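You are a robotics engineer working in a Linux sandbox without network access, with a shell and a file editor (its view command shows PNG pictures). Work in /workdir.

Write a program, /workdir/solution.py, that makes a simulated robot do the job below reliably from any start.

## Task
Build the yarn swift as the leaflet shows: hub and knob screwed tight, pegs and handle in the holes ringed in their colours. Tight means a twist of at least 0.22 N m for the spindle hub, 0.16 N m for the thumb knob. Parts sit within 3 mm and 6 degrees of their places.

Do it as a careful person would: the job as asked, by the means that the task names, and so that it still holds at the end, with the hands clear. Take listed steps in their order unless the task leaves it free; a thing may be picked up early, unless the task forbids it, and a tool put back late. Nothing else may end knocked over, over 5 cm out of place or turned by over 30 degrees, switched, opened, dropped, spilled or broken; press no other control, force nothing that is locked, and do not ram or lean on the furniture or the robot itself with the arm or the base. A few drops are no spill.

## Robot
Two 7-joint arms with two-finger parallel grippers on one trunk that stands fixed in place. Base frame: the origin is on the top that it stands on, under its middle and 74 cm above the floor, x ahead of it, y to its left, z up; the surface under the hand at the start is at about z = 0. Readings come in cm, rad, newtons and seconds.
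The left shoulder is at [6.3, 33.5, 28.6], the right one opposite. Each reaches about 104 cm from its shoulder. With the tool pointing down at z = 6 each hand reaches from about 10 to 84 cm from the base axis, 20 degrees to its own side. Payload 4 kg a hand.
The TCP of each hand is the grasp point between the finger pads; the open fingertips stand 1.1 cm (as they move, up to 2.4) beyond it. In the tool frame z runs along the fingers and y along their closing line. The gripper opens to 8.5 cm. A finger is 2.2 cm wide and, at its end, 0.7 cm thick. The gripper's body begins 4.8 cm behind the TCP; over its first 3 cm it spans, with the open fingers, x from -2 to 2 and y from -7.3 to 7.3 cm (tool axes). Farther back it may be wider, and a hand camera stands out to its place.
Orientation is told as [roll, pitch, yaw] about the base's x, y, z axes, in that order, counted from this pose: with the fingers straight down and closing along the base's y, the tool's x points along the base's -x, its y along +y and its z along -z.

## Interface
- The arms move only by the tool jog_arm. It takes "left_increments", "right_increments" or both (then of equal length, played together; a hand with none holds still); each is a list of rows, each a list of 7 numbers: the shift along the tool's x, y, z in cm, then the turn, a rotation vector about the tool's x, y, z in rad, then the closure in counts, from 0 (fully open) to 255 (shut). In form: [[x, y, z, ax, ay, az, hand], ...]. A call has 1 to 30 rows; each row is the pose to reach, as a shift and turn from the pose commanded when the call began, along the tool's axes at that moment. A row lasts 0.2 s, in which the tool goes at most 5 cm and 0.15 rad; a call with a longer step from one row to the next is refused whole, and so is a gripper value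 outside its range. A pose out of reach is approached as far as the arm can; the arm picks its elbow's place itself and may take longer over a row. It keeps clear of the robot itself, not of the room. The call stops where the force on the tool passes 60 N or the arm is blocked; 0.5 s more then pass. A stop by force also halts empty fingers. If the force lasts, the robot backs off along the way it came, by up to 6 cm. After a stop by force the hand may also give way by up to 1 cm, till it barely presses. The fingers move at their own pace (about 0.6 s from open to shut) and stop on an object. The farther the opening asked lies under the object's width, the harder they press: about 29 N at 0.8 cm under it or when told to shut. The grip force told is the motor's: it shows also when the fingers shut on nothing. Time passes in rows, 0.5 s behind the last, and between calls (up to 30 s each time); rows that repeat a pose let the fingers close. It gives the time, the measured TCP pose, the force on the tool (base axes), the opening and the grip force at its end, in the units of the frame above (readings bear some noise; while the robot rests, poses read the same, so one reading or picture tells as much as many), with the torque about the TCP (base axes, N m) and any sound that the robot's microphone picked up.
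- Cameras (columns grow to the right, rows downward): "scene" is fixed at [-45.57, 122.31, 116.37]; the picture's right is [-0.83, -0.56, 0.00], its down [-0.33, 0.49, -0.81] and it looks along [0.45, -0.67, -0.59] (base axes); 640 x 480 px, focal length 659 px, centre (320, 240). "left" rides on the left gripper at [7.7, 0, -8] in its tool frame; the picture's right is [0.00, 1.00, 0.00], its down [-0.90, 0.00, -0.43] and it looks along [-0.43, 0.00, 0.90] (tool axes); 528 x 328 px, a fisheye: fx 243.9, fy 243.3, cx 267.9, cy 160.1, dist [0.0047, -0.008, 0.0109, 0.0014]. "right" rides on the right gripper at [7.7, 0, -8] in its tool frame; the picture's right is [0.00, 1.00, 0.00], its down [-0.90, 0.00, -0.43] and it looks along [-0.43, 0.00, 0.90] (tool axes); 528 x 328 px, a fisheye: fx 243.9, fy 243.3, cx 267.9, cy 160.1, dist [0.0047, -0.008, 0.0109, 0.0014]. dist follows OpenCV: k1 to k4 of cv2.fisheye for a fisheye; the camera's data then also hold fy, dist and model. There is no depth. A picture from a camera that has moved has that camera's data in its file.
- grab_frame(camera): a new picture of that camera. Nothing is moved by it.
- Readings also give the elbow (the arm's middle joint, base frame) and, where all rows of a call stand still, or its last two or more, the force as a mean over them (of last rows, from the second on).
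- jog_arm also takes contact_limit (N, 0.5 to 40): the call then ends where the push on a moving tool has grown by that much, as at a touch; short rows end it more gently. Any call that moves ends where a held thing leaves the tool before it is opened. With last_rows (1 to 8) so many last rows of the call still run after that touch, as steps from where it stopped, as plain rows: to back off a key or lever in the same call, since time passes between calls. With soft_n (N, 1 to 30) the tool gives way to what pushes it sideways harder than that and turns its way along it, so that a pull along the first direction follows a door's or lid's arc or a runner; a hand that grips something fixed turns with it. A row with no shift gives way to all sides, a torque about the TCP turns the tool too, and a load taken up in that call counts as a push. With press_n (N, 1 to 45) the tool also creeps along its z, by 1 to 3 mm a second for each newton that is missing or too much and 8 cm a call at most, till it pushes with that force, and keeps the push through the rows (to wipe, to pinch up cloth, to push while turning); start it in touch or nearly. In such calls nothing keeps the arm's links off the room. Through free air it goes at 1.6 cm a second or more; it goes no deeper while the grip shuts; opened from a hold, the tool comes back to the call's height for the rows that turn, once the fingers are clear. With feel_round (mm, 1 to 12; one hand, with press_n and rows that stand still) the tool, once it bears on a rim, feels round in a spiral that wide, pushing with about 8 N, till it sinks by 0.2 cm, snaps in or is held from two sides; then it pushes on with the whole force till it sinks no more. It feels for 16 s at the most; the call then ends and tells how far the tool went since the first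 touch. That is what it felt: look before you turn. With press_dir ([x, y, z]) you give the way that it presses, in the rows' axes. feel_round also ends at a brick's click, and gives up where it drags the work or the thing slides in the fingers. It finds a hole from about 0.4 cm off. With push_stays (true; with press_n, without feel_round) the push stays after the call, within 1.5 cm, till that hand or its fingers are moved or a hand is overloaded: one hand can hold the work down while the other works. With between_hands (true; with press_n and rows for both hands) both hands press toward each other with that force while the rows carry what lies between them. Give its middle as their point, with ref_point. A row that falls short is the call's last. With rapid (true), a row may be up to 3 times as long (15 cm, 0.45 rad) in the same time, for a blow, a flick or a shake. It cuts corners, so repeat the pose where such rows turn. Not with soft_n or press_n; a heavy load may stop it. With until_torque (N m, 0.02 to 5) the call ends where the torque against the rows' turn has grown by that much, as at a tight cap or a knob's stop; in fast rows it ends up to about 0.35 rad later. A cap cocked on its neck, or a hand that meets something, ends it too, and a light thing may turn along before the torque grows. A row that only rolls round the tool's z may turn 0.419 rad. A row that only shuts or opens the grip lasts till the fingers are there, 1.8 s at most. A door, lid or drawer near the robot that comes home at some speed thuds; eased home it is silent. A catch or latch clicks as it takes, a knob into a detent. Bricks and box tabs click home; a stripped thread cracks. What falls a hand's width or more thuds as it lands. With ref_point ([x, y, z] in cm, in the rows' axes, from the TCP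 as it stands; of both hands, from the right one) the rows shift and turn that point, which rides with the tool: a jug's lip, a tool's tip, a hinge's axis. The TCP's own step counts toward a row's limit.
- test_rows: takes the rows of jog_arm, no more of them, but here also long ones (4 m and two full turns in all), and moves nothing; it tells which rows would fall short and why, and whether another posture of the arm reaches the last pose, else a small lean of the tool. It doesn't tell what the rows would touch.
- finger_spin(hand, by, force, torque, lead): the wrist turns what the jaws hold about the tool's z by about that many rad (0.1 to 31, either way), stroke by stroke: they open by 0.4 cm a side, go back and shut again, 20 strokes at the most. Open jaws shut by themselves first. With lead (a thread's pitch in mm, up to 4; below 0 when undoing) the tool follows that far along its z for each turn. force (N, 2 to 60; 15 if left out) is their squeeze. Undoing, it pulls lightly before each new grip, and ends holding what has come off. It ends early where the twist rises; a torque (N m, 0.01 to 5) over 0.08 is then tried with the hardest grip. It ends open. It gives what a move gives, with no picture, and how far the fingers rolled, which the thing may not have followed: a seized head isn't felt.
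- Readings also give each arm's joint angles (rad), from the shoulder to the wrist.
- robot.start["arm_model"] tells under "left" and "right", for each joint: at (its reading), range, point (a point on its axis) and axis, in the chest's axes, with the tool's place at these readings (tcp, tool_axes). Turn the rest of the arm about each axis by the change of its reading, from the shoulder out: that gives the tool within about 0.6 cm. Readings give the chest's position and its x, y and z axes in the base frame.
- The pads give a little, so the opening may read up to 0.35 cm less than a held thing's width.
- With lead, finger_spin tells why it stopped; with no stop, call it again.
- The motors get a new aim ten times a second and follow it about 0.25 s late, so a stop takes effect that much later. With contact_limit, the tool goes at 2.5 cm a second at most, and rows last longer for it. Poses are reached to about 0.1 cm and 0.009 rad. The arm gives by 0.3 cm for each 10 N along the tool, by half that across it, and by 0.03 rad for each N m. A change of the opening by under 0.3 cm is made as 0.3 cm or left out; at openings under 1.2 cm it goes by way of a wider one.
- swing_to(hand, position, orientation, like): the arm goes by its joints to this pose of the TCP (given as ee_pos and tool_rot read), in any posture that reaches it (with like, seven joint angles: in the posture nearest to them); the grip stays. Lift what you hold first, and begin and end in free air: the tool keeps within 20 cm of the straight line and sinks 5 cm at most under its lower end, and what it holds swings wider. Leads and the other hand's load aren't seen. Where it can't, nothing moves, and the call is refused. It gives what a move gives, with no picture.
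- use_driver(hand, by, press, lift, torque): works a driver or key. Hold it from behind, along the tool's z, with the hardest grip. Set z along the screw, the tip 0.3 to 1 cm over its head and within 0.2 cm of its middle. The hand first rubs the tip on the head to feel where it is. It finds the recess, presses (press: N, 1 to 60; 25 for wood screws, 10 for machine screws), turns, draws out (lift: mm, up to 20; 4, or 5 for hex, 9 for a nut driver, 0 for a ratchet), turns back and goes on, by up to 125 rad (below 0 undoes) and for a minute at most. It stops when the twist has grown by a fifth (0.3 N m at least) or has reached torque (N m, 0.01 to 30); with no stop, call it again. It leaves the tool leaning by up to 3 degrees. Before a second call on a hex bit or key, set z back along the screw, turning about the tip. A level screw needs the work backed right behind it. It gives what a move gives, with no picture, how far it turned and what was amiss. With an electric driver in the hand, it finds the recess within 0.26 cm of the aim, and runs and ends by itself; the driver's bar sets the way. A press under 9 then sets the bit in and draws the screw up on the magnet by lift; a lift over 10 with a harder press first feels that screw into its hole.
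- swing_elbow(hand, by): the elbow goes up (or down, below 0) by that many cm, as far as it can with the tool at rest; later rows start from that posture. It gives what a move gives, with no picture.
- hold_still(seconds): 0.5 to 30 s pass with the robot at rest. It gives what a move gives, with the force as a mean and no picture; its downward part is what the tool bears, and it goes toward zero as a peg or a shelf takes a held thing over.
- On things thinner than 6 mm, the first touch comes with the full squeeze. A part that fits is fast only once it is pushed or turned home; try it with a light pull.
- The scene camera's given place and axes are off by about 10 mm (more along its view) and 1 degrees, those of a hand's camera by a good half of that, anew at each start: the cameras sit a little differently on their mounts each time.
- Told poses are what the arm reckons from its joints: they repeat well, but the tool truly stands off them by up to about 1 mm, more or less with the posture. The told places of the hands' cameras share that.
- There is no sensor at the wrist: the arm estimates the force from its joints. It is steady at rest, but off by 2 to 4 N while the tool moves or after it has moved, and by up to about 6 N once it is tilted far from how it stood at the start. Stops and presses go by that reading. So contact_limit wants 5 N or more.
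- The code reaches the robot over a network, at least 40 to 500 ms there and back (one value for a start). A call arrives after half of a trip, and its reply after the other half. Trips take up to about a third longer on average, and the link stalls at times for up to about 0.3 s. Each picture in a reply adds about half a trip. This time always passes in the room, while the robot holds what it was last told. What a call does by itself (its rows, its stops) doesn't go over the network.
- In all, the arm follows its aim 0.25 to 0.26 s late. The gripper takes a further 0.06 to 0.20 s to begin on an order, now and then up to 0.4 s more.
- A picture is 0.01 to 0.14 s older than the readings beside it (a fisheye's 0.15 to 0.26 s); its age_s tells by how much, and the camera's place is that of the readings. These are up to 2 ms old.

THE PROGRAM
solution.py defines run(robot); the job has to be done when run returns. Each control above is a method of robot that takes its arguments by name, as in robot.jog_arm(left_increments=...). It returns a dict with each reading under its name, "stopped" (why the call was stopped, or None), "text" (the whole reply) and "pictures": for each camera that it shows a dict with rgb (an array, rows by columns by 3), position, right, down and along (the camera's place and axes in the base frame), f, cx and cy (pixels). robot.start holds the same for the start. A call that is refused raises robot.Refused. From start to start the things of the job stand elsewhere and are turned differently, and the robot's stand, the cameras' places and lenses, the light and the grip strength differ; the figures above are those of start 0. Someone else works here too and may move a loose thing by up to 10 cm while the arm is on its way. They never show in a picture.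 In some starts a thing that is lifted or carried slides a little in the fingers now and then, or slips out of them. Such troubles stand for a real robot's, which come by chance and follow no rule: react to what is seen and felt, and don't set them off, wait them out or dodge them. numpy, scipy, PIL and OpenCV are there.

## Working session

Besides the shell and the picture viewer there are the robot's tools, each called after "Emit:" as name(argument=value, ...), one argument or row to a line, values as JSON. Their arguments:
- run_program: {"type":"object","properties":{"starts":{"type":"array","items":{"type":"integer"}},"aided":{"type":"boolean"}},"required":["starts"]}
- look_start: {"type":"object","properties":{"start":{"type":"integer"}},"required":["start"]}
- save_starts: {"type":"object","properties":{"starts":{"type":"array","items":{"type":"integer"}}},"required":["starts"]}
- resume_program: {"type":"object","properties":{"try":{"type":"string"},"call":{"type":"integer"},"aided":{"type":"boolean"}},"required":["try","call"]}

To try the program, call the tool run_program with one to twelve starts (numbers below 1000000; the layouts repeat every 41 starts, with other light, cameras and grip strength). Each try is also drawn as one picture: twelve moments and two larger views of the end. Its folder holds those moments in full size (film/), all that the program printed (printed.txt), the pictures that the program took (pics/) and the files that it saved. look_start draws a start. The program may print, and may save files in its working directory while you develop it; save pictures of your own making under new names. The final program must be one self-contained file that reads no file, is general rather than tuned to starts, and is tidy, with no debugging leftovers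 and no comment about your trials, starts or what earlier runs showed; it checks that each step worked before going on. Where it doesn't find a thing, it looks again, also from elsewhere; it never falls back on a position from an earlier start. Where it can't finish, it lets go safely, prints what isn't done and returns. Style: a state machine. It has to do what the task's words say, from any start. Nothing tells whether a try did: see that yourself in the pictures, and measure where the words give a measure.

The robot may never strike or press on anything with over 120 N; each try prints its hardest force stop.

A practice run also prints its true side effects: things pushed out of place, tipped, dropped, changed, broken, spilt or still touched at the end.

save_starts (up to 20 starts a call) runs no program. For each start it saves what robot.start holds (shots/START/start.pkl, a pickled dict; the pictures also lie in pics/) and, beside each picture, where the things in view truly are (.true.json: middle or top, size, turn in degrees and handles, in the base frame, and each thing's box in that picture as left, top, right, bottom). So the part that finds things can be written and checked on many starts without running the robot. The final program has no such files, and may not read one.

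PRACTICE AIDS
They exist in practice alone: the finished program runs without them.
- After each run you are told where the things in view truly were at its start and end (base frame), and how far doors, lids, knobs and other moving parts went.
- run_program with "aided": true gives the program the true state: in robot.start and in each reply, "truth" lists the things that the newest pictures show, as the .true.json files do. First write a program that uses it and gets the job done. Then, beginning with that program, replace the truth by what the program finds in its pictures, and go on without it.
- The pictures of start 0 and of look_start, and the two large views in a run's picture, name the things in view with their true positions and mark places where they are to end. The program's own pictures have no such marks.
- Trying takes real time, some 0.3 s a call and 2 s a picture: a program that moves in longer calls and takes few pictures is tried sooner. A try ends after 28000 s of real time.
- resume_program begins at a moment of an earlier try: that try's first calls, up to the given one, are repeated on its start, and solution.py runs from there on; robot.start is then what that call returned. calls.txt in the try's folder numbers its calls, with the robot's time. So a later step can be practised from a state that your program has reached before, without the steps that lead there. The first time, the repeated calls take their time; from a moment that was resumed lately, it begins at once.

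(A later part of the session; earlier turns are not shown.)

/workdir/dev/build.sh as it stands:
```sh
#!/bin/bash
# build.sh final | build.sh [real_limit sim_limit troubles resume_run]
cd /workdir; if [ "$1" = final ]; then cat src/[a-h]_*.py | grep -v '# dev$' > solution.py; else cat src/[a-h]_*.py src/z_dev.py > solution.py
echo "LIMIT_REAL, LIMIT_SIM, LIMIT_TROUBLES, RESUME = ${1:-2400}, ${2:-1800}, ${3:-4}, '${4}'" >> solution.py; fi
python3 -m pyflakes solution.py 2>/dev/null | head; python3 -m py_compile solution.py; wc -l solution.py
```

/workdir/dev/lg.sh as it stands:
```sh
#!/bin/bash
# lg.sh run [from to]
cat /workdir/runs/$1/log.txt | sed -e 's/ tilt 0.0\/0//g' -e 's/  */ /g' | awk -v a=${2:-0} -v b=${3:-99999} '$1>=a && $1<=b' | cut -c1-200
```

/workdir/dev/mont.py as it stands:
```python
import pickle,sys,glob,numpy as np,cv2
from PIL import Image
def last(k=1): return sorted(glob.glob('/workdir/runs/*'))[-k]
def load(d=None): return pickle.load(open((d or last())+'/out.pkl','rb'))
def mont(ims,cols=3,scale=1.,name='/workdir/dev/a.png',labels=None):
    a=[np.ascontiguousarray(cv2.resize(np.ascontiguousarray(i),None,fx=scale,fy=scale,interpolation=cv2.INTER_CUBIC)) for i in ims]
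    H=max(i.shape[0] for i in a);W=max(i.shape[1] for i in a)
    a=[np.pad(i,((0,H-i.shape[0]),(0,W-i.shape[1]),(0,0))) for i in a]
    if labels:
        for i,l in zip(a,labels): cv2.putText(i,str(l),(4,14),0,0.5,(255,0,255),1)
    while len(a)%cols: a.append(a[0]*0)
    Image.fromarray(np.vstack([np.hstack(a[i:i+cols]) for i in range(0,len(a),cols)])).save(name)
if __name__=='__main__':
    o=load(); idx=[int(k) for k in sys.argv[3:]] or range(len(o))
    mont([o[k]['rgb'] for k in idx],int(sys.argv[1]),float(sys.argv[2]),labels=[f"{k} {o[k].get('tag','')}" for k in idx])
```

```bash
cd /workdir/src; head -300 h_build.py
```

```text
# ---------------------------------------------------------------- the state machine

State = enum.Enum("State", "SURVEY CALIBRATE CHOOSE_SITE PLAN PICK CARRY SET_DOWN TIP_OVER INSERT SCREW CHECK "
                           "ALIGN INSPECT RECOVER SEARCH GIVE_UP DONE")

SURVEY_POINT = np.array([36.0, 21.0, 44.0])
SWEEP = deg([90, 180, 270])
SEARCH_POINTS = [(36, 21), (36, -21), (38, 50), (38, -50), (20, 0), (48, 0), (5, 65), (5, -65)]
TROUBLES_PER_STEP = 8
AT_THE_SWIFT = (State.INSERT, State.SCREW, State.CHECK, State.ALIGN)
STROKE, SEATED = deg(235), 0.28
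PALM = 4.87  # how far the palm lies behind the TCP
PALM_PRESS, PAD_PRESS = 0.75, 0.35  # how far the hand is sent on past a touch; the arm answers with about 23 N a cm


def is_pressed_by_palm(part):
    return part.name == "spindle hub"


class Builder:
    """Each state is a method that returns the next state; a Trouble leads to RECOVER."""

    def __init__(self, robot):
        self.robot = robot
        readings = dict(robot.start)
        self.hands = [Hand(robot, side, readings) for side in ("left", "right")]
        self.scene = Scene(self.hands)
        self.lookout = Lookout(self.scene)
        DEV["scene"] = self.scene  # dev
        self.todo = self.scene.todo
        self.hand, self.parked = None, set()
        self.move, self.fitting = None, False
        self.views = []
        self.calibrated, self.swift_lost = False, False
        self.put_off = set()
        self.troubles, self.shifts = 0, 0

    def run(self, state=State.SURVEY):
        while state is not State.DONE:
            note(state.name, self.todo[0].part if self.todo else "")  # dev
            try:
                state = getattr(self, state.name.lower())()
            except (Trouble, self.robot.Refused) as trouble:
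                print(f"{state.name}: {trouble}")
                note("TROUBLE", state.name, trouble); DEV["troubles"] = DEV.get("troubles", 0) + 1  # dev
                self.swift_lost |= state in AT_THE_SWIFT
                self.troubles += 1
                state = State.DONE if state is State.GIVE_UP else State.RECOVER if self.troubles <= TROUBLES_PER_STEP else State.GIVE_UP
        print("Not done: " + ", ".join(step.part for step in self.todo) if self.todo else "The yarn swift is built.")

    # ------------------------------------------------------------ getting about

    def use(self, hand):
        """Make this the hand at work, and park the other one out of its way."""
        for other in self.hands:
            if other is not hand and other not in self.parked:
                self.park(other)
        self.hand = hand
        self.parked.discard(hand)

    def park(self, hand):
        for direction in (60, 85, 110, 135):
            rest = np.array([hand.sign * deg(direction), 32, 36, np.clip(hand.here[3], deg(100), deg(260)), 0, 0])
            if self.scene.gap(gripper_boxes(FULL_OPENING), hand.place_of(rest), self.scene.obstacles(), 5) > 4.9 and self.travel(hand, rest):
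                self.parked.add(hand)
                return
        raise Trouble(f"found no way to park the {hand.side} hand")

    def travel(self, hand, end):
        """Go to the hand coordinates by a free way; says whether there was one."""
        route = self.scene.route(hand, hand.here, end, hand.opening, hand.load, hand.hold)
        if route is None or not hand.reaches(route):
            return False
        hand.follow(route, *((3.0, 0.11) if hand.load else ()))
        return True

    def hover(self, hand, point, height, twist):
        """Go to look down from over the point, as far as the hand reaches it and higher where something is in the way."""
        direction, radius = hand.coordinates(flat_pose(*point[:2]))[:2]
        obstacles = self.scene.obstacles()
        for lift, reach in itertools.product((0, 6, 12), (56, 48, 40)):
            end = np.array([direction, np.clip(radius, 31, reach), height + lift, twist, 0, 0])
            if self.scene.gap(gripper_boxes(hand.opening), hand.place_of(end), obstacles, 3) > 2.5:
                return self.travel(hand, end)
        return False

    def nearest_hand(self, point):
        return min(self.hands, key=lambda hand: abs(norm(point[:2] - hand.base[:2]) - 42) + 8 * (hand is not self.hand))

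    def sweep(self, hand, twists=SWEEP):
        return twists if hand.here[3] < np.pi else twists[::-1]

    def observe(self, busy=None):
        """Take a picture with the hand at work, and follow the loose things in it."""
        view = self.hand.look()
        self.views = [view]
        self.lookout.notice_changes(view, busy)
        return view

    def track_swift(self):
        """Follow the swift in the last picture, or else in another one from higher up; says whether the last one did."""
        hand, lookout = self.hand, self.lookout
        if lookout.track_swift(self.views):
            return True
        hand.follow([shifted(hand.pose, UP * 9)])
        self.observe(hand.load)
        if not lookout.track_swift(self.views) and not lookout.find_swift(self.views):
            self.swift_lost = True
            raise Trouble("the swift isn't where it stood")
        return False

    # ------------------------------------------------------------ the first look

    def survey(self):
        """Look over the whole table from high up, with both hands."""
        sweeps, self.views = {hand: self.sweep(hand) for hand in self.hands}, []
        for k in range(len(SWEEP)):
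            paths = {}
            for hand, twists in sweeps.items():
                hand.closure = 220
                end = hand.coordinates(pose(SURVEY_POINT * (1, hand.sign, 1), TOOL_DOWN))
                end[3] = twists[k]
                risen = hand.here + (0, 0, np.clip(32 - hand.here[2], 0, 8), 0, 0, 0)
                paths[hand] = densify([hand.pose] + [hand.place_of(c) for c in between([risen, end])])
            follow(paths)
            self.views += [hand.look(labelled=False) for hand in self.hands]
        self.parked.clear()
        self.lookout.survey(self.views)
        if self.scene.leaflet.pose is None:
            print("The leaflet isn't seen.")
        return State.CALIBRATE if self.lookout.bars else State.SEARCH

    def calibrate(self):
        """Look at a bar from close by and from all sides, which tells how each camera sits on its hand."""
        for hand in self.hands:
            self.use(hand)
            bar = min(self.lookout.bars, key=lambda bar: abs(norm(bar.middle - hand.base) - 40))
            for twist, height in zip(self.sweep(hand, deg([65, 140, 220, 295])), (9, 18, 9, 13)):
                if self.hover(hand, bar.middle, height, twist):
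                    self.views.append(hand.look())
        matched = calibrate(self.lookout.bars, self.views, self.scene.things, (0.6, 0.3, 0.1))
        for hand in self.hands: note("mount", hand.side, hand.correction[:3, 3], np.degrees(rotvec(hand.correction)), matched)  # dev
        if matched < 0.5:
            self.views = []
            raise Trouble("the pictures of the bars don't agree")
        for part in self.scene.loose:
            if part.shape.is_turned and part.hole is None:
                part.pose = None
        self.lookout.seek(self.views, 0.65)
        self.calibrated = True
        return State.SEARCH

    def search(self):
        """Look for whatever is lost where it was last seen, and for what is needed now all over the table as well."""
        lookout, scene = self.lookout, self.scene
        places = [part.last_seen for part in self.missing if part.last_seen is not None]
        places = [scene.site[:3, 3]] * self.swift_lost + places if scene.built else places
        for k, point in enumerate(map(np.array, places + SEARCH_POINTS)):
            if k >= len(places) and self.calibrated:
                self.put_off.update(lookout.lost)
            if not self.missing and not self.swift_lost:
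                break
            self.look_round(point)
            self.swift_lost = self.swift_lost and not (lookout.track_swift(self.views) or lookout.find_swift(self.views))
            lookout.seek(self.views, 0.6 if k < len(places) else 0.68)
        if self.missing or self.swift_lost:
            self.troubles += 2
            raise Trouble("didn't find the " + ", the ".join([part.name for part in self.missing] + ["swift"] * self.swift_lost))
        return State.CALIBRATE if not self.calibrated else State.PLAN if scene.built else State.CHOOSE_SITE

    @property
    def missing(self):
        """The lost things, but for those that were looked for in vain and aren't needed yet."""
        due = self.todo[0].part if self.todo else None
        at_hand = any(part.name == due and part.pose is not None for part in self.scene.loose)
        needed = [] if at_hand else [due] + ["peg block"] * (due == "skein peg")
        return [part for part in self.lookout.lost if part not in self.put_off or part.name in needed or not self.scene.built]

    def look_round(self, point):
        """Take pictures of the point from three sides."""
        hand, self.views = self.nearest_hand(point), []
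        self.use(hand)
        hand.open(1.2)
        for twist in self.sweep(hand):
            if self.hover(hand, point, 22, twist):
                self.views.append(hand.look())

    def choose_site(self):
        scene = self.scene
        scene.site, stays = scene.best_site()
        if stays and not scene.blockers(self.todo[0]):
            self.build_in(scene.part("studded foot bar"))
        return State.PLAN

    # ------------------------------------------------------------ one part after the other

    def build_in(self, part):
        self.scene.loose.remove(part)
        self.scene.built.append(part)
        part.step = self.todo.pop(0)
        if part.step.entry:
            part.pose = flat_pose(*self.scene.place(part.step)[:3, 3], part.yaw)
        self.troubles = self.shifts = 0
        note("BUILT", part.name)  # dev

    def is_on_thread(self, part):
        step = self.todo[0]
        return step.thread and part.name == step.part and self.scene.lift(part, step) < step.thread + 0.2

    def plan(self):
        """Choose the next move: clear the way, fit the next part, or first put it where it can be gripped for that."""
        scene = self.scene
        if self.missing or self.swift_lost:
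            return State.SEARCH
        if not self.todo:
            return State.INSPECT
        step = self.todo[0]
        parts = [part for part in scene.things if part in scene.loose and part.name == step.part]
        parts.sort(key=lambda part: scene.room_of(part, FOOTPRINTS))
        for part in parts if step.entry else ():
            if not step.thread and scene.lift(part, step) < SEATED:
                self.build_in(part)
                return State.PLAN
            self.fitting = True
            if self.is_on_thread(part):
                if self.choose(part, [(0.0, part.pose)], True, lifted=False):
                    return State.PICK
                raise Trouble(f"found no way to the {part.name} on its thread")
        blockers = scene.blockers(step)
        if self.shifts < 6 and any(self.choose_spot(part) for part in blockers):
            return State.PICK
        if any(scene.room_of(part, [step.part]) < -2.3 and (part.cloud[:, 2].max() > scene.place(step)[2, 3]) for part in blockers):
            raise Trouble(f"can't clear the place of the {step.part}")
        self.fitting = True
        if any(self.choose(part, scene.seats(step, part), step.thread > 0) for part in parts):
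            return State.PICK
        neighbours = [other for other in scene.things if other in scene.loose and other.name not in (step.part, "skein peg")
                      and is_near(other, parts[0])]
        if self.shifts < 10 and any(self.choose_spot(part) for part in parts[:1] + neighbours):
            return State.PICK
        parts[0].lose()
        raise Trouble(f"found no way to take the {step.part}")

    def choose_spot(self, part):
        """Plan to put the part somewhere else on the table."""
        self.fitting = False
        can_stand = part.name != "skein peg" and (part.name != "winding handle" or part.upright)
        ways = [False] * can_stand + [True] * (part.shape.is_turned and not part.upright)
        found = any(self.choose(part, self.scene.spots(part, lying)) for lying in ways)
        self.shifts += found
        return found

    def choose(self, part, goals, straight=False, lifted=True):
        """Take the best move of the part to one of the goals for which the way is free and in reach."""
        scene = self.scene
        for move in itertools.islice(scene.moves(part, goals, self.hand, straight), 16):
            hand, grasp, place = move.hand, part.pose @ inverse(move.hold), move.goal @ inverse(move.hold)
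            self.use(hand)
            approach = scene.route(hand, hand.here, hand.coordinates(shifted(grasp, UP * LOOK_HEIGHT)), move.opening)
            carry = approach and ([place] if not lifted else scene.route(
                hand, hand.coordinates(grasp), hand.coordinates(shifted(place, UP * LOOK_HEIGHT)), move.width, part, move.hold))
            note("   try", part.name, hand.side, DEV["cost"], "from", hand.coordinates(grasp), "to", hand.coordinates(place), "open", move.opening, bool(approach), bool(carry))  # dev
            if carry and hand.reaches([*approach, *[grasp] * 3, *carry, *[place] * 3]):
                self.move = move
                return True
        return False

    def take(self):
        """Go over the move's part, look at it closely and grip it; says False if it has to be planned anew."""
        part, hand, hold, width, opening, _ = self.move
        scene = self.scene
        hand.open(opening)
        if not self.travel(hand, hand.coordinates(shifted(part.pose @ inverse(hold), UP * LOOK_HEIGHT))):
            raise Trouble(f"found no way to the {part.name}")
        before, view = part.pose, self.observe(part)
        if part in scene.built:
            if not self.track_swift():
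                return False
        elif not self.lookout.confirm(part, view):
            self.lookout.lose(part)
            raise Trouble(f"the {part.name} isn't where it was")
        grasp = part.pose @ inverse(hold)
        if self.missing or norm(part.pose[:3, 3] - before[:3, 3]) > 1.5 or scene.shaft_gap(grasp, opening, scene.obstacles(part)) < 0.05:
            self.troubles += 0.3
            return False
        hand.follow([shifted(grasp, UP * (LOOK_HEIGHT - 1))])
        short = hand.probe(grasp, 8, 0.5)
        if short > 0.3:
            if part in scene.loose:
                self.lookout.lose(part)
            raise Trouble(f"the fingers met something {short:.1f} cm above the {part.name}")
        note("   grasp off", hand.pose[:3, 3] - grasp[:3, 3])  # dev
        hand.grip(part, width)
        return True

    def pick(self):
        if not self.take():
            return State.PLAN
        hand = self.hand
```

```bash
cd /workdir/src; tail -n +301 h_build.py
```

```text
        if self.is_on_thread(hand.load):
            self.regrip(hand.load.pose[2, 3])
            return State.SCREW
        hand.hold = shifted(hand.hold, -np.array([0, apply(hand.hold, hand.load.shape.middle)[1], 0]))
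        hand.follow([shifted(hand.pose, UP * 1.5)], 0.75)
        return State.CARRY

    def carry(self):
        """Bring the load over its goal."""
        hand, step = self.hand, self.todo[0]
        height = 2.5 + (step.entry - step.thread) * self.fitting
        if not self.travel(hand, hand.coordinates(shifted(self.move.goal @ inverse(hand.hold), UP * height))):
            raise Trouble(f"found no way to carry the {hand.load.name}")
        return State.INSERT if self.fitting and step.entry else State.SET_DOWN

    def measure_hold(self):
        hand = self.hand
        if not self.lookout.measure_hold(hand, self.observe(hand.load)):
            raise Trouble(f"the {hand.load.name} isn't seen between the fingers")

    def aim(self, goals):
        """The tool pose that brings the load, as it is held now, to the nearest of the goals that has room."""
        hand, scene = self.hand, self.scene
        options = [(cost + 2 * norm(rotvec(inverse(hand.load.pose) @ move.goal)), move)
                   for cost, move in scene.goal_costs(self.move._replace(hold=hand.hold), goals)]
        obstacles = scene.obstacles(hand.load)
        for _, move in sorted(options, key=lambda option: option[0]):
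            if scene.drop_room(move, obstacles) < np.inf:
                self.move = move
                return move.goal @ inverse(move.hold)
        return None

    def approach(self, tool, height):
        """Hold the load at that height above its goal."""
        hand, above = self.hand, shifted(tool, UP * height)
        change = inverse(hand.pose) @ above
        if norm(rotvec(change)) < 0.1 and norm(change[:3, 3]) < 4:
            hand.follow([pose(np.r_[above[:2, 3], max(above[2, 3], hand.pose[2, 3] - 1)], above[:3, :3]), above], 1.0)
        elif not self.travel(hand, hand.coordinates(above)):
            raise Trouble(f"found no way to bring the {hand.load.name} into line")

    def let_go(self):
        hand = self.hand
        hand.open(self.move.width + 1.0)
        hand.follow([shifted(hand.pose, UP * 1.0), shifted(hand.pose, UP * LOOK_HEIGHT)], 2.0)

    def set_down(self):
        """Lower the load onto the table, let go of it and see where it stands."""
        hand, part, goal = self.hand, self.hand.load, self.move.goal
        self.measure_hold()
        if part.shape.is_turned:
            rotation = righted(part.pose, np.pi / 2 * (goal[2, 2] < 0.7))
            middle = apply(goal, part.shape.middle)
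            goals = [(0.0, resting(part.shape, turn(UP * yaw) @ rotation, *middle[:2])) for yaw in deg(np.arange(0, 360, 30))]
        else:
            goals = [(0.0, goal)]
        tool = self.aim(goals)
        if tool is None:
            tool = shifted(hand.pose, -UP * part.cloud[:, 2].min())
        self.approach(tool, 1.2)
        short = hand.probe(shifted(tool, -UP * 0.6), 5.5, 0.2) - 0.6
        note("   set down", short)  # dev
        if short > 1.0:
            raise Trouble(f"the {part.name} met something {short:.1f} cm above the table")
        if is_tipped(part, goal):
            return State.TIP_OVER
        self.let_go()
        part.pose = resting(part.shape, self.move.goal[:3, :3], *part.middle[:2])
        if not self.lookout.confirm(part, self.observe(part)):
            part.lose()
        elif self.fitting:
            self.build_in(part)
            self.scene.site = part.pose
        return State.PLAN

    def tip_over(self):
        """Draw the fingers back along the table, so that the upper one tips the bar over the edge on which it stands."""
        hand, part = self.hand, self.hand.load
        hand.open(self.move.width + 0.6)
        part.lose()
        back = shifted(hand.pose, -4.5 * heading(azimuth(hand.pose[:3, 2])) + UP * 0.3)
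        hand.follow([back], 0.5)
        hand.follow([shifted(back, UP * LOOK_HEIGHT)], 2.0)
        return State.SEARCH

    def insert(self):
        """Line the load up with its place, seen in one picture with it, and lower it there by feel."""
        hand, part, step, scene = self.hand, self.hand.load, self.todo[0], self.scene
        way_in = step.entry - step.thread
        for attempt in range(3):
            for height in (way_in + 0.8, way_in + 0.3):
                self.measure_hold()
                self.track_swift()
                seats = scene.seats(step, part)
                tool = self.aim(seats if part.shape.is_turned else [min(seats, key=lambda seat: abs(wrap(azimuth(seat[1][:, 0]) - part.yaw)))])
                if tool is None or step.thread and tool[2, 2] > -0.975:
                    raise Trouble(f"the {part.name} has turned too far in the fingers")
                self.approach(tool, height)
            note("   over", (hand.pose[:3, 3] - tool[:3, 3]))  # dev
            short = self.lower(tool, step)
            if short < 0.35 and step.thread:
                hand.jog(hand.rows([shifted(hand.pose, -UP * 0.2)]))
                return State.SCREW
            if short < 0.35:
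                return State.CHECK
            hand.follow([shifted(hand.pose, UP * (way_in + 1.5 - short))], 0.7)
        raise Trouble(f"the {part.name} doesn't go into its place")

    def lower(self, tool, step):
        """Lower the load by touch, feeling round where it bears on a rim; returns how far it stays above its place."""
        hand = self.hand
        short = hand.probe(shifted(tool, -UP * 0.7), 5.5, 0.25) - 0.7
        note("   lowered", short, hand.reading("ft_force"))  # dev
        for _ in range(2):
            if short > 0.25:
                hand.jog(hand.rows([hand.pose] * 5), press_n=7, feel_round=3, press_dir=list(-hand.pose[2, :3]))
                short = hand.pose[2, 3] - tool[2, 3]
                note("   felt", short, hand.pose[:2, 3] - tool[:2, 3])  # dev
        return short

    def screw(self):
        """Turn the part down its thread stroke by stroke, pressing so that the foot stays put, and tighten it."""
        hand, part, step = self.hand, self.hand.load, self.todo[0]
        seat = self.scene.place(step)[2, 3]
        level, turned = min(seat + step.thread, part.pose[2, 3]), 0.0
        while turned < step.thread / PITCH + 4:
            before = hand.here[3]
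            stopped = self.stroke(np.clip(before - TWIST_LOW, 0.1, STROKE), ROW_TURN, 1.3 * step.tight if level < seat + 0.3 else None)
            turns = max(0.5, before - hand.here[3]) / (2 * np.pi)
            level = hand.pose[2, 3] + PALM - SPINDLE_LENGTH if turned and is_pressed_by_palm(part) else max(seat, level - PITCH * turns)
            turned += turns
            note("   stroke", np.degrees(before - hand.here[3]), "turns", turned, "at", hand.pose[:3, 3], hand.reading("ft_force"), hand.reading("torque"), hand.opening, hand.reading("elbow")); self.peek()  # dev
            self.regrip(level, deg(150) if stopped else TWIST_HIGH)
            if stopped and self.tighten(step, level):
                return State.CHECK
        raise Trouble(f"the {part.name} doesn't get tight")

    def peek(self):  # dev
        if DEV["truth"] and (self.todo[0].part == "thumb knob" or abs(self.hand.here[3] - TWIST_LOW) > 0.7): self.hand.look(False); note("      ", [(t["name"][:5], t["yaw"], t["centre"][2]) for t in DEV["truth"] if t["name"] in ("spindle hub", "thumb knob", "studded foot bar", "lower arm")])  # dev

    def stroke(self, angle, pace, twist=None):
        """Turn the load clockwise, following its thread; says whether the twist against it grew by that much."""
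        hand = self.hand
        axis, count = pose(hand.load.pose[:3, 3]), int(angle / pace) + 1
        poses = [axis @ flat_pose(0, 0, -PITCH * a / (2 * np.pi), -a) @ inverse(axis) @ hand.pose for a in np.linspace(0, angle, count + 1)[1:]]
        stop = hand.jog(hand.rows(poses), **({"until_torque": twist} if twist else {}))
        if stop and "torque" not in stop:
            raise Trouble(f"the hand can't turn on ({stop})")
        return stop is not None

    def regrip(self, level, twist=TWIST_HIGH):
        """Let go of the part whose underside is at that level, roll back to about that twist, grip it again and press on it.

        The hand rolls by eighths of a turn, to meet the knob's flats. The hub is pressed with the palm on its spindle,
        which leaves all of the pads' friction for the twist.
        """
        hand, part = self.hand, self.hand.load
        width, low, _ = GRIPS[part.name]
        yaw = tool_angles(hand.pose)[0]
        back = deg(45) * max(0, int((twist - hand.here[3]) / deg(45)))
        part.pose = flat_pose(*part.pose[:2, 3], level, part.yaw)
        by_palm = is_pressed_by_palm(part)
        press = PALM_PRESS if by_palm and level < self.scene.place(self.todo[0])[2, 3] + 0.3 else PAD_PRESS
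        grasp = tool_pose(part.pose[:3, 3] + UP * (SPINDLE_LENGTH - PALM if by_palm else low + fingertip(width)), yaw)
        hand.open(width + 1.3)
        above, count = shifted(grasp, UP * (0.8 + PALM_PRESS)), int(back / 0.2) + 1
        rolls = [above @ flat_pose(0, 0, 0, -back * k / count) for k in range(1, count + 1)]
        hand.jog(hand.rows(densify([hand.pose, above]) + rolls))
        grasp = grasp @ flat_pose(0, 0, 0, -back)
        hand.jog(hand.rows([shifted(grasp, UP * lift) for lift in ((0.3, 0.0, -press / 2, -press) if by_palm else (0.3, 0.0))]))
        hand.grip(part, width)
        if not by_palm:
            hand.jog(hand.rows([shifted(hand.pose, -UP * press)]))

    def tighten(self, step, level):
        """Turn on slowly to higher and higher twists; says whether the part stood up to one well over what is asked.

        The round hub slips in the fingers before it can come to harm, so it is also turned on till it does.
        """
        for twist in step.tight * np.array([1.2, 1.6]):
            before = self.hand.here[3]  # dev
            held = self.stroke(0.4, 0.05, twist)
            note("   tighten", twist, held, np.degrees(before - self.hand.here[3]), self.hand.pose[:3, 3], self.hand.reading("ft_force"), self.hand.reading("torque"), self.hand.opening); self.peek()  # dev
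            if not held:
                return False
            if twist < 1.5 * step.tight:
                self.regrip(level, deg(170))
                if step.part == "spindle hub":
                    self.stroke(0.85, 0.05)
                    self.regrip(level, deg(150))
        return True

    def check(self):
        """Let go, and see that the part sits in its place."""
        part, step = self.hand.load, self.todo[0]
        self.let_go()
        self.observe(part)
        self.track_swift()
        height = self.lookout.height_over(part, step, self.views)
        if height is None:
            part.pose = self.scene.place(step)
            part.lose()
            raise Trouble(f"the {part.name} isn't in its place")
        if height > SEATED:
            raise Trouble(f"the {part.name} sits {height:.1f} cm too high")
        self.build_in(part)
        return State.PLAN

    # ------------------------------------------------------------ the end

    def inspect(self):
        """Look at the whole swift from two sides: are the pegs and the handle in, and the arms over the foot bars?"""
        scene = self.scene
        hand = self.nearest_hand(scene.site[:3, 3])
        self.use(hand)
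        hand.open(1.2)
        self.views = [hand.look() for twist in self.sweep(hand, deg([110, 230])) if self.hover(hand, scene.site[:3, 3], 30, twist)]
        self.track_swift()
        for part in scene.built[8:]:
            score, sight = likeness(part, self.views, scene.things)
            note("   inspect", part.name, score, sight)  # dev
            if sight > 0.3 and score < 0.35:
                scene.built.remove(part)
                scene.loose.append(part)
                self.todo.append(part.step)
                part.lose()
        if self.todo:
            raise Trouble("something has come out of its hole")
        note("   askew", np.degrees(self.askew))  # dev
        if abs(self.askew) > deg(2.5) and self.shifts < 8:
            return State.ALIGN
        self.park(hand)
        return State.DONE

    @property
    def askew(self):
        return wrap(self.scene.part("lower arm").yaw - self.scene.built[0].yaw, np.pi)

    def align(self):
        """Turn the arms about the spindle till they lie over the foot bars."""
        scene = self.scene
        self.shifts += 1

        def turned_by(angle):
            return scene.site @ flat_pose(0, 0, 0, angle) @ inverse(scene.site)

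        arms = [scene.part(name) for name in ("lower arm", "upper arm")]
        angle = np.clip(-self.askew, -0.4, 0.4)
        if not any(self.choose(arm, [(0.0, turned_by(angle) @ arm.pose)], lifted=False) for arm in arms):
            raise Trouble("found no way to turn the arms")
        if self.take():
            hand, angle = self.hand, np.clip(-self.askew, -0.4, 0.4)
            hand.load = None
            hand.follow([turned_by(angle * k / 8) @ hand.pose for k in range(1, 9)])
            self.lookout.move_swift(self.lookout.riders("lower arm") + self.lookout.riders("upper arm"), turned_by(angle))
            self.let_go()
        return State.PLAN

    # ------------------------------------------------------------ when something goes wrong

    def recover(self):
        """Put down what is held, or else get clear and look again."""
        hand, self.views = self.hand, []
        if hand is None:
            return State.SURVEY
        if hand.load and self.is_on_thread(hand.load):
            self.let_go()
        if hand.load:
            part, self.fitting = hand.load, False
            hand.probe(shifted(hand.pose, UP * 5), 15, 0.5)
            lying = part.shape.is_turned and (part.name == "skein peg" or part.pose[2, 2] < 0.5)
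            if self.aim(self.scene.spots(part, lying)) is not None:
                return State.CARRY
            raise Trouble(f"found no place to put the {part.name} down")
        if hand.opening > 0.45 and hand.closure == SHUT:
            hand.open(hand.opening + 1.0)
        hand.probe(shifted(hand.pose, UP * np.clip(16 - hand.pose[2, 3], 0, LOOK_HEIGHT)), 15, 0.5)
        return State.SEARCH

    def give_up(self):
        """Lower what is held till it rests, let go of it, and draw back."""
        hand = self.hand
        if hand and hand.load:
            hand.probe(shifted(hand.pose, -UP * hand.load.cloud[:, 2].min()), 6, 0.5)
            self.let_go()
        if hand:
            self.park(hand)
        return State.DONE


def run(robot):
    Builder(robot).run()
```

```bash
cd /workdir/src; sed -n 120,175p f_plan.py; cat ../dev/dv.py; ls ../runs | tail -12; ls ../runs/026_start3; nproc; free -g
```

```text
    outside = np.maximum(np.maximum(boxes[:, None, 0] - local[near], local[near] - boxes[:, None, 1]), 0)
    return (norm(outside) - points[near, 3]).min(initial=limit)


def box_corners(boxes, T):
    picks = np.array(list(itertools.product((0, 1), repeat=3)))
    return apply(T, boxes[:, picks, np.arange(3)].reshape(-1, 3))


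def crowding(gap):
    return 6 * max(0.0, 1 - gap) ** 2 if gap > 0.12 else np.inf


def ease(hand, points):
    """A rough cost of working straight down at the points."""
    radius = norm(points[..., :2] - hand.base[:2])
    return np.where((24 < radius) & (radius < 69), np.maximum(0, np.maximum((33 - radius) / 5, (radius - 57) / 6)) ** 2, np.inf)


def rim(part):
    """A few points round the part, seen from above, and last of all its middle."""
    hull = cv2.convexHull(apply(part.pose, part.shape.corners)[:, :2].astype(np.float32))[:, 0]
    hull = np.vstack([hull, hull[:1]])
    length = np.r_[0, np.cumsum(norm(np.diff(hull, axis=0)))]
    marks = np.linspace(0, length[-1], int(length[-1] / 2) + 5)
    return np.vstack([np.c_[np.interp(marks, length, hull[:, 0]), np.interp(marks, length, hull[:, 1])], part.middle[:2]])


def room_left(name, points, bars):
    """By how much a thing's rim, in the site's axes, keeps clear enough of those bars to be fetched; below 0 it doesn't."""
    room = np.full(points.shape[:-2], np.inf)
    for bar in bars:
        gaps = norm(np.maximum(np.abs(points) - FOOTPRINTS[bar], 0))
        room = np.minimum(room, gaps.min(-1) - 2.5)
        if "arm" in bar and name in GRIPS:
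            room = np.minimum(room, gaps[..., -1] - (8.5 if name == "upper arm" else 7.0))
    return room


def bars_before(name):
    return list(FOOTPRINTS)[:BARS_BEFORE.get(name, 4)]


# ---------------------------------------------------------------- the scene and plans in it

class Scene:
    """What is known of the table and the things on it."""

    def __init__(self, hands):
        self.hands = hands
        self.table, self.site = None, None
        self.leaflet, self.block = Part("leaflet"), Part("peg block")
        self.fixtures = [self.leaflet, Part("trunk", np.eye(4))] + [Part("arm base", pose(hand.base)) for hand in hands]
        self.loose, self.built, self.todo = [Part(step.part) for step in STEPS], [], list(STEPS)

    @property
import sys,glob,pickle,json,time
sys.path.insert(0,'/workdir/dev')
from mont import mont,load
import numpy as np
np.set_printoptions(precision=3,suppress=True,linewidth=200)
def src(*names):
    g={'__name__':'sol'}
    for f in sorted(glob.glob('/workdir/src/*.py')):
        if f.split('/')[-1][0] in names[0]: exec(compile(open(f).read(),f,'exec'),g)
    return g
def truths(o):
    T={}
    for p in o:
        for t in p['truth'] or []: T[(t['name'],tuple(t['centre']))]=t
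    return list(T.values())
def tpose(S,t):
    n=t['name'].replace('yarn swift leaflet','leaflet'); sh=S['SHAPES'][n]
    yaw=np.radians(t['yaw'])+(np.pi/2 if n in('leaflet','peg block') else 0)
    R=S['turn']([0,0,yaw])
    if t['tilt']>45: R=R@S['turn']([0,np.pi/2,0])
    c=np.array(t['centre'],float)
    T=S['pose'](c-R@sh.middle,R)
    T[2,3]+=t['foot_top_z'][0]-S['apply'](T,sh.corners)[:,2].min()
    return n,T
class FH: pass
def views_of(S,o,tint_from=None):
    H={}
    for h in('left','right'):
        ps=[p for p in o if p['hand']==h]
        if not ps: continue
        f=FH(); f.side=h; f.correction=np.eye(4); M=[]
        for p in ps:
            st=p['st']; tool=S['pose'](st[h+'_ee_pos'],S['Rotation'].from_euler('xyz',st[h+'_tool_rot']).as_matrix()@S['TOOL_DOWN'])
            M.append(S['inverse'](tool)@S['camera_pose'](p))
        M=np.array(M); f.told_mount=S['pose'](M[:,:3,3].mean(0),S['Rotation'].from_matrix(M[:,:3,:3]).mean().as_matrix()); H[h]=f
    V=[]
    for p in o:
        f=H[p['hand']]; f.opening=p['st'][p['hand']+'_width']; V.append(S['View'](p,f))
    for h,f in H.items(): f.table_tint=S['table_tint']([v for v in V if v.hand is f])
    for v in V: v.label()
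    return V,H
COL=np.array([(90,130,220),(110,60,30),(240,170,100),(255,240,0),(0,170,0),(0,200,200),(255,0,0),(230,230,230),(0,0,0),(170,255,170),(255,0,255),(120,0,120),(0,0,0)],np.uint8)
import cv2
def overlay(v,outs,k=2):
    im=cv2.resize(v.rgb.astype(np.uint8),None,fx=k,fy=k,interpolation=cv2.INTER_CUBIC)
    for o in outs:
        if o.view is not v or not len(o.points): continue
        P=v.project(o.points@o.part.pose[:3,:3].T+o.part.pose[:3,3])
        for q,c in((o.found,(0,255,0)),(P,(255,0,255))):
            for a in ((q+.5)*k).astype(int):
                if 0<=a[0]<im.shape[1] and 0<=a[1]<im.shape[0]: im[a[1],a[0]]=c
    return im
import re
def run_views(S,run):
    """views of a run with the mounts from its log"""
    o=load('/workdir/runs/'+run); H={}
    log=open('/workdir/runs/'+run+'/log.txt').read()
    _,H=views_of(S,o[:6])
    for h,f in H.items():
        m=re.findall(r'mount %s \[(.*?)\] \[(.*?)\]'%h,log)
        if m: f.correction=S['pose'](np.array(m[-1][0].split(),float),S['turn'](np.radians(np.array(m[-1][1].split(),float))))
    def at(t):
        out=[]
        for p in o:
            if abs(p['t']-t)<0.06:
                f=H[p['hand']]; f.opening=p['st'][p['hand']+'_width']
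                if 'correction' in p: f.correction=p['correction']
                v=S['View'](p,f).label(); v.p=p; out.append(v)
        return out
    return o,H,at
def tparts(S,p):
    out=[]
    for t in p['truth']:
        if t['name'].replace('yarn swift leaflet','leaflet') in S['SHAPES']:
            n,T=tpose(S,t); out.append(S['Part'](n,T))
    return out
def mparts(S,p):
    return [S['Part'](n,T) for n,T in p['parts']]
021_start0
021_start12
021_start28
021_start3
022_start0
023_start0
024_start0
025_start0
026_start0
026_start12
026_start28
026_start3
calls.txt
film
film.png
log.txt
out.pkl
pics
printed.txt
solution.py
state_00062.8.pkl
state_00099.5.pkl
state_00127.1.pkl
state_00156.2.pkl
state_00372.2.pkl
state_00400.0.pkl
state_00439.5.pkl
2
               total        used        free      shared  buff/cache   available
Mem:               3           0           3           0           0           3
Swap:              0           0           0
```

```bash
cd /workdir; dev/lg.sh 026_start3 | grep -v '|' | tail -n +1 | cut -c1-170 | awk 'NR<=200' | grep -n -E "saved|BUILT|TROUBLE|END" ; grep -n -E "^ *(1[0-9][0-9]) " runs/026_start3/calls.txt | head -0; wc -l runs/026_start3/calls.txt; head -5 runs/026_start3/calls.txt
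```

```text
24: 62.8 saved, call 37 real 90.73
34: 99.5 BUILT studded foot bar
36: 99.5 saved, call 56 real 140.68
55: 127.1 BUILT cross foot bar
57: 127.1 saved, call 75 real 183.19
68: 156.2 saved, call 93 real 223.13
104: 372.2 BUILT spindle hub
106: 372.2 saved, call 187 real 578.67
125: 400.0 BUILT bearing ring
127: 400.0 saved, call 206 real 622.23
145: 423.6 TROUBLE INSERT the swift isn't where it stood
153: 439.5 saved, call 234 real 709.82
549 runs/026_start3/calls.txt
1 4.4 s jog_arm
2 4.5 s grab_frame
3 4.6 s grab_frame
4 8.5 s jog_arm
5 8.6 s grab_frame
```

```bash
cd /workdir; sed -n '186,188p;204,208p' runs/026_start3/calls.txt; dev/build.sh 1500 1400 3 026_start3
```

```text
186 372.2 s jog_arm
187 372.3 s grab_frame
188 373.5 s test_rows
204 398.0 s jog_arm
205 400.0 s jog_arm
206 400.1 s grab_frame
207 400.5 s test_rows
208 401.4 s jog_arm
2297 solution.py
```

Emit:
resume_program(
  try="026_start3",
  call=206,
  aided=true,
)

```text
start 3: the program ran to its end; ended at 683 s after 181 calls; force stops 0; side effects: swift hub is still touched; picture: runs/027_start3/film.png
truly, at the start (base frame, cm): studded foot bar middle [32.8, -0.3, 2.1], turned -84.0 degrees; cross foot bar middle [45.5, 0.8, 1.4], turned 113.0 degrees; bearing ring middle [13.3, 38.7, 0.4], turned -152.0 degrees; bearing ring middle [20.7, 5.5, 0.4], turned 118.0 degrees; lower arm middle [25.0, 19.7, 1.1], turned 176.0 degrees; upper arm middle [44.5, -22.7, 1.1], turned -3.0 degrees; skein peg middle [30.0, -33.0, 5.8], turned 0.0 degrees; skein peg middle [34.5, -33.0, 5.8], turned 0.0 degrees; skein peg middle [39.0, -33.0, 5.8], turned 0.0 degrees; skein peg middle [43.5, -33.0, 5.8], turned 0.0 degrees; winding handle middle [42.8, -15.0, 2.7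], turned 73.0 degrees; spindle hub middle [24.7, 32.0, 1.8], turned -92.0 degrees; thumb knob middle [34.4, -42.1, 1.2], turned -72.0 degrees; yarn swift leaflet middle [65.4, 3.9, 13.3], turned -92.0 degrees; peg block middle [34.5, -33.0, 1.2], turned -90.0 degrees
truly, at the end (base frame, cm): studded foot bar middle [27.8, -3.2, 2.1], turned -174.0 degrees; cross foot bar middle [27.8, -3.2, 1.4], turned 95.0 degrees; bearing ring middle [27.8, -3.1, 9.1], turned 99.0 degrees; lower arm middle [27.8, -3.2, 7.6], turned -175.0 degrees; upper arm middle [27.8, -3.2, 7.6], turned 95.0 degrees; skein peg middle [30.0, -33.0, 5.8], turned 0.0 degrees; skein peg middle [34.5, -33.0, 5.8], turned 0.0 degrees; skein peg middle [39.0, -33.0, 5.8], turned 0.0 degrees; skein peg middle [43.5, -33.0, 5.8], turned 0.0 degrees; spindle hub middle [27.8, -3.2, 6.7], turned 107.0 degrees; thumb knob middle [24.5, -4.2, 10.4], turned 108.0 degrees; peg block middle [34.5, -33.0, 1.2], turned -90.0 degrees; yarn swift leaflet middle [65.4, 3.9, 13.3], turned -92.0 degrees
PICK: the thumb knob isn't where it was
SCREW: the fingers found 0.8 cm where the thumb knob is 3.4 cm wide
PICK: the thumb knob isn't where it was
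SCREW: the fingers found 0.0 cm where the thumb knob is 3.4 cm wide
WS:
       ~~~~~~~~^^^^^^^^^^^^^^^^^^^^^^^^^^^^^^^^^^^^^^^^^^^^^^
  File "solution.py", line 938, in jog
    return jog({self: rows}, **options)
  File "solution.py", line 981, in jog
    reply = first.robot.jog_arm(**{f"{hand.side}_increments": rows[hand] for hand in rows}, **options)
  File "solution.py", line 2261, in call
    raise Watchdog(f"calls {s.n} real {time.time() - s.t0:.0f} sim {DEV['t']} troubles {DEV.get('troubles')}")
<run_path>.Watchdog: calls 182 real 493 sim 683.0 troubles 4
```

```bash
cd /workdir; dev/lg.sh 027_start3 | head -170
```

```text
 400.1 /workdir/runs/026_start3/state_00400.0.pkl
 400.1 PLAN lower arm
 400.1 saved, call None real 0.0
 400.1 try lower arm right 0.27 from [ 1.28 55.06 2.7 1.78 0. 0. ] to [ 1.02 34.65 9.2 2.22 0. 0. ] open 4.8 True True
 400.1 PICK lower arm
 404.8 confirm lower arm matched 1.0 like 0.96 sight 0.56 moved [-0.19 0.05] [lower [-0.15 -0.09 0. ] y-0.2]
 409.4 grasp off [ 0. -0.06 -0.06]
 412.7 CARRY lower arm
 417.2 INSERT lower arm
 417.2 hold 1.87 1.87 slid [ 0.04 0.08 -0.03] -0.03 [lower [-0.11 -0.13 0.04] y-0.0 tilt 0.3/0]
 417.2 swift matched 0.75 like 0.85 [studded [-0.13 -0.12 -0.05] y-1.0 tilt 1.0/0]
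 419.1 hold 1.92 1.92 slid [-0.02 -0.01 -0.04] -0.07 [lower [-0.14 -0.07 0.03] y-0.1 tilt 0.1/0]
 419.1 swift matched 0.61 like 0.84 [studded [-0.18 -0.11 -0.05] y-0.9 tilt 1.0/0]
 419.1 swift matched 0.61 like 0.84 [studded [-0.18 -0.11 -0.05] y-0.9 tilt 1.0/0]
 420.8 over [-0.08 0.06 4.51]
 423.0 lowered 3.1 [-1.7 1. -2.7]
 430.2 | ['the right tool went since the first touch: [0.02, -0.05, -3.23]', 'stopped in row 5 (right hand): it sank and bears again, or is held from two sides'] z 8.9 F [-1.3 -0.1 -1.8]
 430.2 felt -0.21 [0.01 0.03]
 430.2 CHECK lower arm
 433.2 swift matched 0.71 like 0.85 [studded [-0.13 -0.08 -0.05] y-1.0 tilt 1.0/0]
 433.2 sits lower arm [ 0.01 -0.01 0.03] matched 0.98 like 0.85 0.51 [lower [-0.13 -0.09 0.03] y-0.4 tilt 1.0/0]
 433.2 BUILT lower arm
 433.2 PLAN upper arm
 433.2 saved, call 20 real 82.97
 433.2 try upper arm right 0.32 from [ 0.29 36.37 2.7 2.79 0. 0. ] to [ 0.88 34.22 9.2 3.92 0. 0. ] open 4.8 True True
 433.2 PICK upper arm
 437.8 confirm upper arm matched 1.0 like 0.98 sight 0.52 moved [0.06 0.11] [upper [-0.08 -0.06 0. ] y-0.5]
 442.2 grasp off [-0.04 0.04 -0.07]
 444.8 CARRY upper arm
 454.0 INSERT upper arm
 454.0 hold 1.96 1.96 slid [ 0.05 -0.04 -0.01] 0.08 [upper [-0.07 0.01 0.01] y0.3 tilt 0.3/0]
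 454.0 swift matched 0.91 like 0.46 [studded [-0.05 -0.08 -0.05] y-0.4 tilt 1.0/0] [lower [-0.05 -0.07 -0. ] y-0.3]
 454.0 swift matched 0.91 like 0.48 [studded [-0.05 -0.08 -0.05] y-0.4 tilt 1.0/0] [lower [-0.05 -0.07 -0. ] y-0.3]
 456.1 swift matched 0.98 like 0.93 [studded [-0.1 -0.07 -0.05] y-0.6 tilt 1.0/0] [lower [-0.1 -0.07 -0. ] y-0.3]
 458.9 hold 1.97 1.97 slid [-0.02 -0.04 -0.01] -0.13 [upper [-0.04 -0.08 0.06] y-0.4 tilt 0.1/0]
 458.9 swift matched 0.95 like 0.41 [studded [-0.05 -0.1 -0.05] y-0.3 tilt 1.0/0] [lower [-0.05 -0.08 -0. ] y-0.3]
 458.9 swift matched 0.95 like 0.41 [studded [-0.05 -0.1 -0.05] y-0.3 tilt 1.0/0] [lower [-0.05 -0.08 -0. ] y-0.3]
 461.0 swift matched 0.97 like 0.92 [studded [-0.1 -0.08 -0.05] y-0.5 tilt 1.0/0] [lower [-0.1 -0.07 -0. ] y-0.3]
 463.6 over [-0.04 -0.01 3.46]
 467.4 lowered 0.04 [-1.6 0.6 -1.6]
 467.4 CHECK upper arm
 470.2 swift matched 0.87 like 0.06 [studded [-0.07 -0.1 -0.05] y-0.5 tilt 1.0/0] [lower [-0.08 -0.08 -0. ] y-0.4]
 470.2 swift matched 0.86 like 0.06 [studded [-0.07 -0.1 -0.05] y-0.5 tilt 1.0/0] [lower [-0.08 -0.08 -0. ] y-0.4]
 472.3 swift matched 0.96 like 0.92 [studded [-0.09 -0.1 -0.05] y-0.4 tilt 1.0/0] [lower [-0.09 -0.08 -0. ] y-0.4]
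 472.3 sits upper arm [ 0.01 0.01 -0.01] matched 0.91 like 0.93 0.51 [upper [-0.08 -0.07 -0.01] y-0.4 tilt 0.2/0]
 472.3 BUILT upper arm
 472.3 PLAN bearing ring
 472.3 saved, call 48 real 161.58
 479.0 try bearing ring left 5.86 from [ 0.65 9.97 2.6 2.85 -0.7 -0. ] to [-1.04 42.83 11.3 2.71 -0.7 -0. ] open 4.9 True True
 479.0 PICK bearing ring
 484.0 confirm bearing ring matched 0.93 like 1.0 sight 1.0 moved [ 0.11 -0.17] [bearing [ 0.04 -0.07 0. ] ]
 488.4 grasp off [0.03 0.05 0.07]
 491.4 CARRY bearing ring
 499.2 INSERT bearing ring
 499.2 hold 1.54 1.54 slid [-0.11 -0.03 -0.02] 0.33 [bearing [-0.01 -0.06 -0. ] tilt 0.2/0]
 499.2 swift matched 0.82 like 0.55 [studded [ 0.03 -0.05 -0.05] y-0.3 tilt 1.0/0] [lower [ 0.02 -0.03 -0. ] y-0.3] [upper [ 0.03 -0.03 -0. ] y-0.1]
 501.1 hold 1.55 1.55 slid [-0.03 -0.02 0.03] 0.21 [bearing [0.06 0. 0.01] tilt 0.4/0]
 501.1 swift matched 0.76 like 0.54 [studded [ 0. -0.01 -0.05] y-0.5 tilt 1.0/0] [lower [-0.01 0. -0. ] y-0.5] [upper [ 0.02 0.01 -0. ] y-0.1]
 501.1 swift matched 0.76 like 0.54 [studded [ 0. -0.02 -0.05] y-0.5 tilt 1.0/0] [lower [-0.01 0. -0. ] y-0.5] [upper [ 0.02 0.01 -0. ] y-0.1]
 503.4 swift matched 0.81 like 0.85 [studded [ 0.01 -0.06 -0.05] y0.1 tilt 1.0/0] [lower [-0.01 -0.04 -0. ] y-0.3] [upper [ 0.02 -0.04 -0. ] y-0.3]
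 506.0 over [0.04 0. 2.27]
 509.0 lowered 0.04 [-0.5 1.4 0.4]
 509.0 CHECK bearing ring
 511.9 swift matched 0.78 like 0.41 [studded [ 0.02 -0.06 -0.05] y-0.7 tilt 1.0/0] [lower [-0. -0.05 -0. ] y-0.4] [upper [ 0.04 -0.04 -0. ] y-0.2]
 511.9 swift matched 0.78 like 0.41 [studded [ 0.02 -0.07 -0.05] y-0.7 tilt 1.0/0] [lower [-0. -0.05 -0. ] y-0.4] [upper [ 0.04 -0.04 -0. ] y-0.2]
 514.7 swift matched 0.85 like 0.99 [studded [-0. -0.04 -0.05] y0.2 tilt 1.0/0] [lower [-0.02 -0.02 -0. ] y-0.3] [upper [ 0.01 -0.02 -0. ] y-0.3]
 514.7 sits bearing ring [-0. -0. 0.03] matched 0.86 like 0.8 0.6 [bearing [-0. -0.04 0.03] tilt 1.0/0]
 514.7 BUILT bearing ring
 514.7 PLAN thumb knob
 514.7 saved, call 75 real 228.92
 521.8 try thumb knob right 0.97 from [-0.31 29.62 2.62 2.58 0. 0. ] to [ 0.94 36.91 12.97 3.94 0. 0. ] open 5.2 True True
 521.8 PICK thumb knob
 526.7 confirm thumb knob matched 0.39 like 0.85 sight 1.0 moved [ 0.13 -0.14] [thumb [-0.06 -0.03 -0.05] ]
 526.7 TROUBLE PICK the thumb knob isn't where it was
 526.7 RECOVER thumb knob
 530.1 SEARCH thumb knob
 543.1 find fallen thumb knob 0 0.83 [ 34.32 -42.12 1.15] [thumb [-0.08 -0.02 -0.05] ]
 543.1 settle thumb knob [0.735, 0.68]
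 543.1 settled [ 34.32 -42.12 1.15] [0. 0. 1.] [thumb [-0.08 -0.02 -0.05] ]
 543.1 PLAN thumb knob
 543.1 saved, call 93 real 264.69
 543.1 try thumb knob right 0.36 from [-0.31 29.76 2.62 3.46 0. 0. ] to [ 0.94 36.91 12.97 4.04 0. 0. ] open 5.2 True True
 543.1 PICK thumb knob
 548.7 confirm thumb knob matched 0.64 like 0.85 sight 1.0 moved [ 0.03 -0. ] [thumb [-0.05 -0.03 -0.05] ]
 553.1 grasp off [ 0.04 0.02 -0. ]
 556.4 CARRY thumb knob
 564.9 INSERT thumb knob
 564.9 hold 1.49 1.72 slid [-0.62 -0.05 0.62] 8.46 [thumb [ 0.12 -0.64 -0.64] tilt 8.5/0]
 564.9 swift matched 0.84 like 0.82 [studded [-0.08 -0.07 -0.05] y-0.4 tilt 1.0/0] [lower [-0.09 -0.05 -0. ] y-0.4] [upper [-0.07 -0.04 -0. ] y-0.4]
 567.5 hold 1.85 1.85 slid [-0.05 0.01 0.01] -0.05 [thumb [ 0.14 -0.71 -0.54] tilt 0.2/8]
 567.5 swift matched 0.91 like 0.85 [studded [-0.07 -0.09 -0.05] y-0.8 tilt 1.0/0] [lower [-0.08 -0.08 -0. ] y-0.4] [upper [-0.07 -0.06 -0. ] y-0.3]
 569.2 over [0.05 0. 0.62]
 571.4 lowered -0.38 [-0.4 -0.5 -2.6]
 572.1 SCREW thumb knob
 577.5 stroke 182.78 turns 0.51 at [27.85 -4.16 13.06] [-0.2 1.9 0.7] [0.13 0.01 0.02] 3.37 [ 4. -9.29 63.3 ]
 577.5 [('studd', -174.0, 2.1), ('lower', -175.0, 7.6), ('spind', 107.0, 6.7), ('thumb', -152.0, 11.6)]
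 585.9 TROUBLE SCREW the fingers found 0.8 cm where the thumb knob is 3.4 cm wide
 585.9 RECOVER thumb knob
 588.8 SEARCH thumb knob
 600.2 swift matched 0.86 like 0.07 [studded [-0.1 -0.1 -0.05] y-0.5 tilt 1.0/0] [lower [-0.11 -0.08 -0. ] y-0.5] [upper [-0.1 -0.06 -0. ] y-0.4]
 600.2 swift matched 0.87 like 0.07 [studded [-0.1 -0.1 -0.05] y-0.4 tilt 1.0/0] [lower [-0.11 -0.08 -0. ] y-0.5] [upper [-0.1 -0.06 -0. ] y-0.4]
 600.2 swift matched 0.87 like 0.07 [studded [-0.1 -0.1 -0.05] y-0.5 tilt 1.0/0] [lower [-0.11 -0.08 -0. ] y-0.5] [upper [-0.1 -0.06 -0. ] y-0.4]
 600.2 swift matched 0.87 like 0.07 [studded [-0.1 -0.1 -0.05] y-0.4 tilt 1.0/0] [lower [-0.11 -0.08 -0. ] y-0.5] [upper [-0.1 -0.06 -0. ] y-0.4]
 625.3 swift matched 0.95 like 0.82 [studded [ 0.03 -0.07 -0.05] y-0.3 tilt 1.0/0] [lower [ 0.02 -0.06 -0. ] y-0.2] [upper [ 0.04 -0.03 -0. ] y-0.2]
 625.3 PLAN thumb knob
 625.3 saved, call 142 real 395.82
 625.3 try thumb knob left 0.05 from [-1.03 42.19 12.55 4.35 0. 0. ] to [-1.03 42.19 12.55 4.35 0. 0. ] open 5.2 True True
 625.3 PICK thumb knob
 630.3 confirm thumb knob matched 0.0 like 0.0 sight 1.0 moved [0. 0.] [thumb [-0.08 6.23 1.27] tilt 0.0/180]
 630.3 TROUBLE PICK the thumb knob isn't where it was
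 630.3 RECOVER thumb knob
 631.3 SEARCH thumb knob
 643.1 sits thumb knob [0. 0. 0.] matched 0.0 like 0.0 3.0 [thumb [-0.07 6.23 0.85] tilt 1.0/180]
 643.1 find fallen thumb knob 0 0.0 False 
 643.1 find fallen thumb knob 2.4 0.0 False 
 643.1 find fallen thumb knob 8.7 0.83 [27.84 -9.59 9.75] [thumb [ 0.04 -0.19 -0.05] tilt 10.6/180]
 643.1 settle thumb knob [0.3, 0.303, 0.739, 0.694]
 643.1 settled [27.83 -9.61 9.73] [ 0.08 -0.04 1. ] [thumb [ 0.03 -0.21 -0.07] tilt 5.0/180]
 643.1 PLAN thumb knob
 643.1 saved, call 158 real 420.23
 643.1 try thumb knob left 0.37 from [-1.1 47.76 11.2 2.5 0.04 -0.08] to [-1.03 42.2 12.97 4. -0. -0. ] open 5.2 True True
 643.1 PICK thumb knob
 648.7 confirm thumb knob matched 0.69 like 0.85 sight 1.0 moved [0.12 0.26] [thumb [ 0.14 0.05 -0.07] tilt 5.0/180]
 653.2 grasp off [ 0.04 -0.06 0.01]
 656.0 CARRY thumb knob
 662.7 INSERT thumb knob
 662.7 hold 1.78 1.78 slid [-0.15 0.03 -0.03] -0.3 [thumb [-0.34 -0.01 -0.09] tilt 0.3/177]
 662.7 swift matched 0.9 like 0.77 [studded [ 0.12 -0.06 -0.05] y-0.4 tilt 1.0/0] [lower [ 0.11 -0.05 -0. ] y-0.3] [upper [ 0.14 -0.03 -0. ] y-0.2]
 664.7 hold 1.75 1.75 slid [-0.05 0.02 0.05] -0.16 [thumb [-0.31 -0.03 -0.15] tilt 0.5/177]
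 664.7 swift matched 0.9 like 0.8 [studded [ 0.1 -0.06 -0.05] y-0.4 tilt 1.0/0] [lower [ 0.1 -0.05 -0. ] y-0.3] [upper [ 0.12 -0.03 -0. ] y-0.2]
 666.4 over [-0.04 0.02 0.63]
 668.1 lowered 0.09 [ 0.3 -0.3 -0.6]
 668.9 SCREW thumb knob
 674.0 stroke 183.33 turns 0.51 at [27.55 -3.35 13.1 ] [-0.5 -1.5 5.3] [ 0. -0.01 0.13] 3.4 [29.38 22.6 62.01]
 674.0 [('studd', -174.0, 2.1), ('lower', -175.0, 7.6), ('spind', 107.0, 6.7), ('thumb', 52.0, 11.8)]
 683.0 TROUBLE SCREW the fingers found 0.0 cm where the thumb knob is 3.4 cm wide
 683.0 RECOVER thumb knob
 683.0 Traceback (most recent call last):
 683.0 END real 493.49
```

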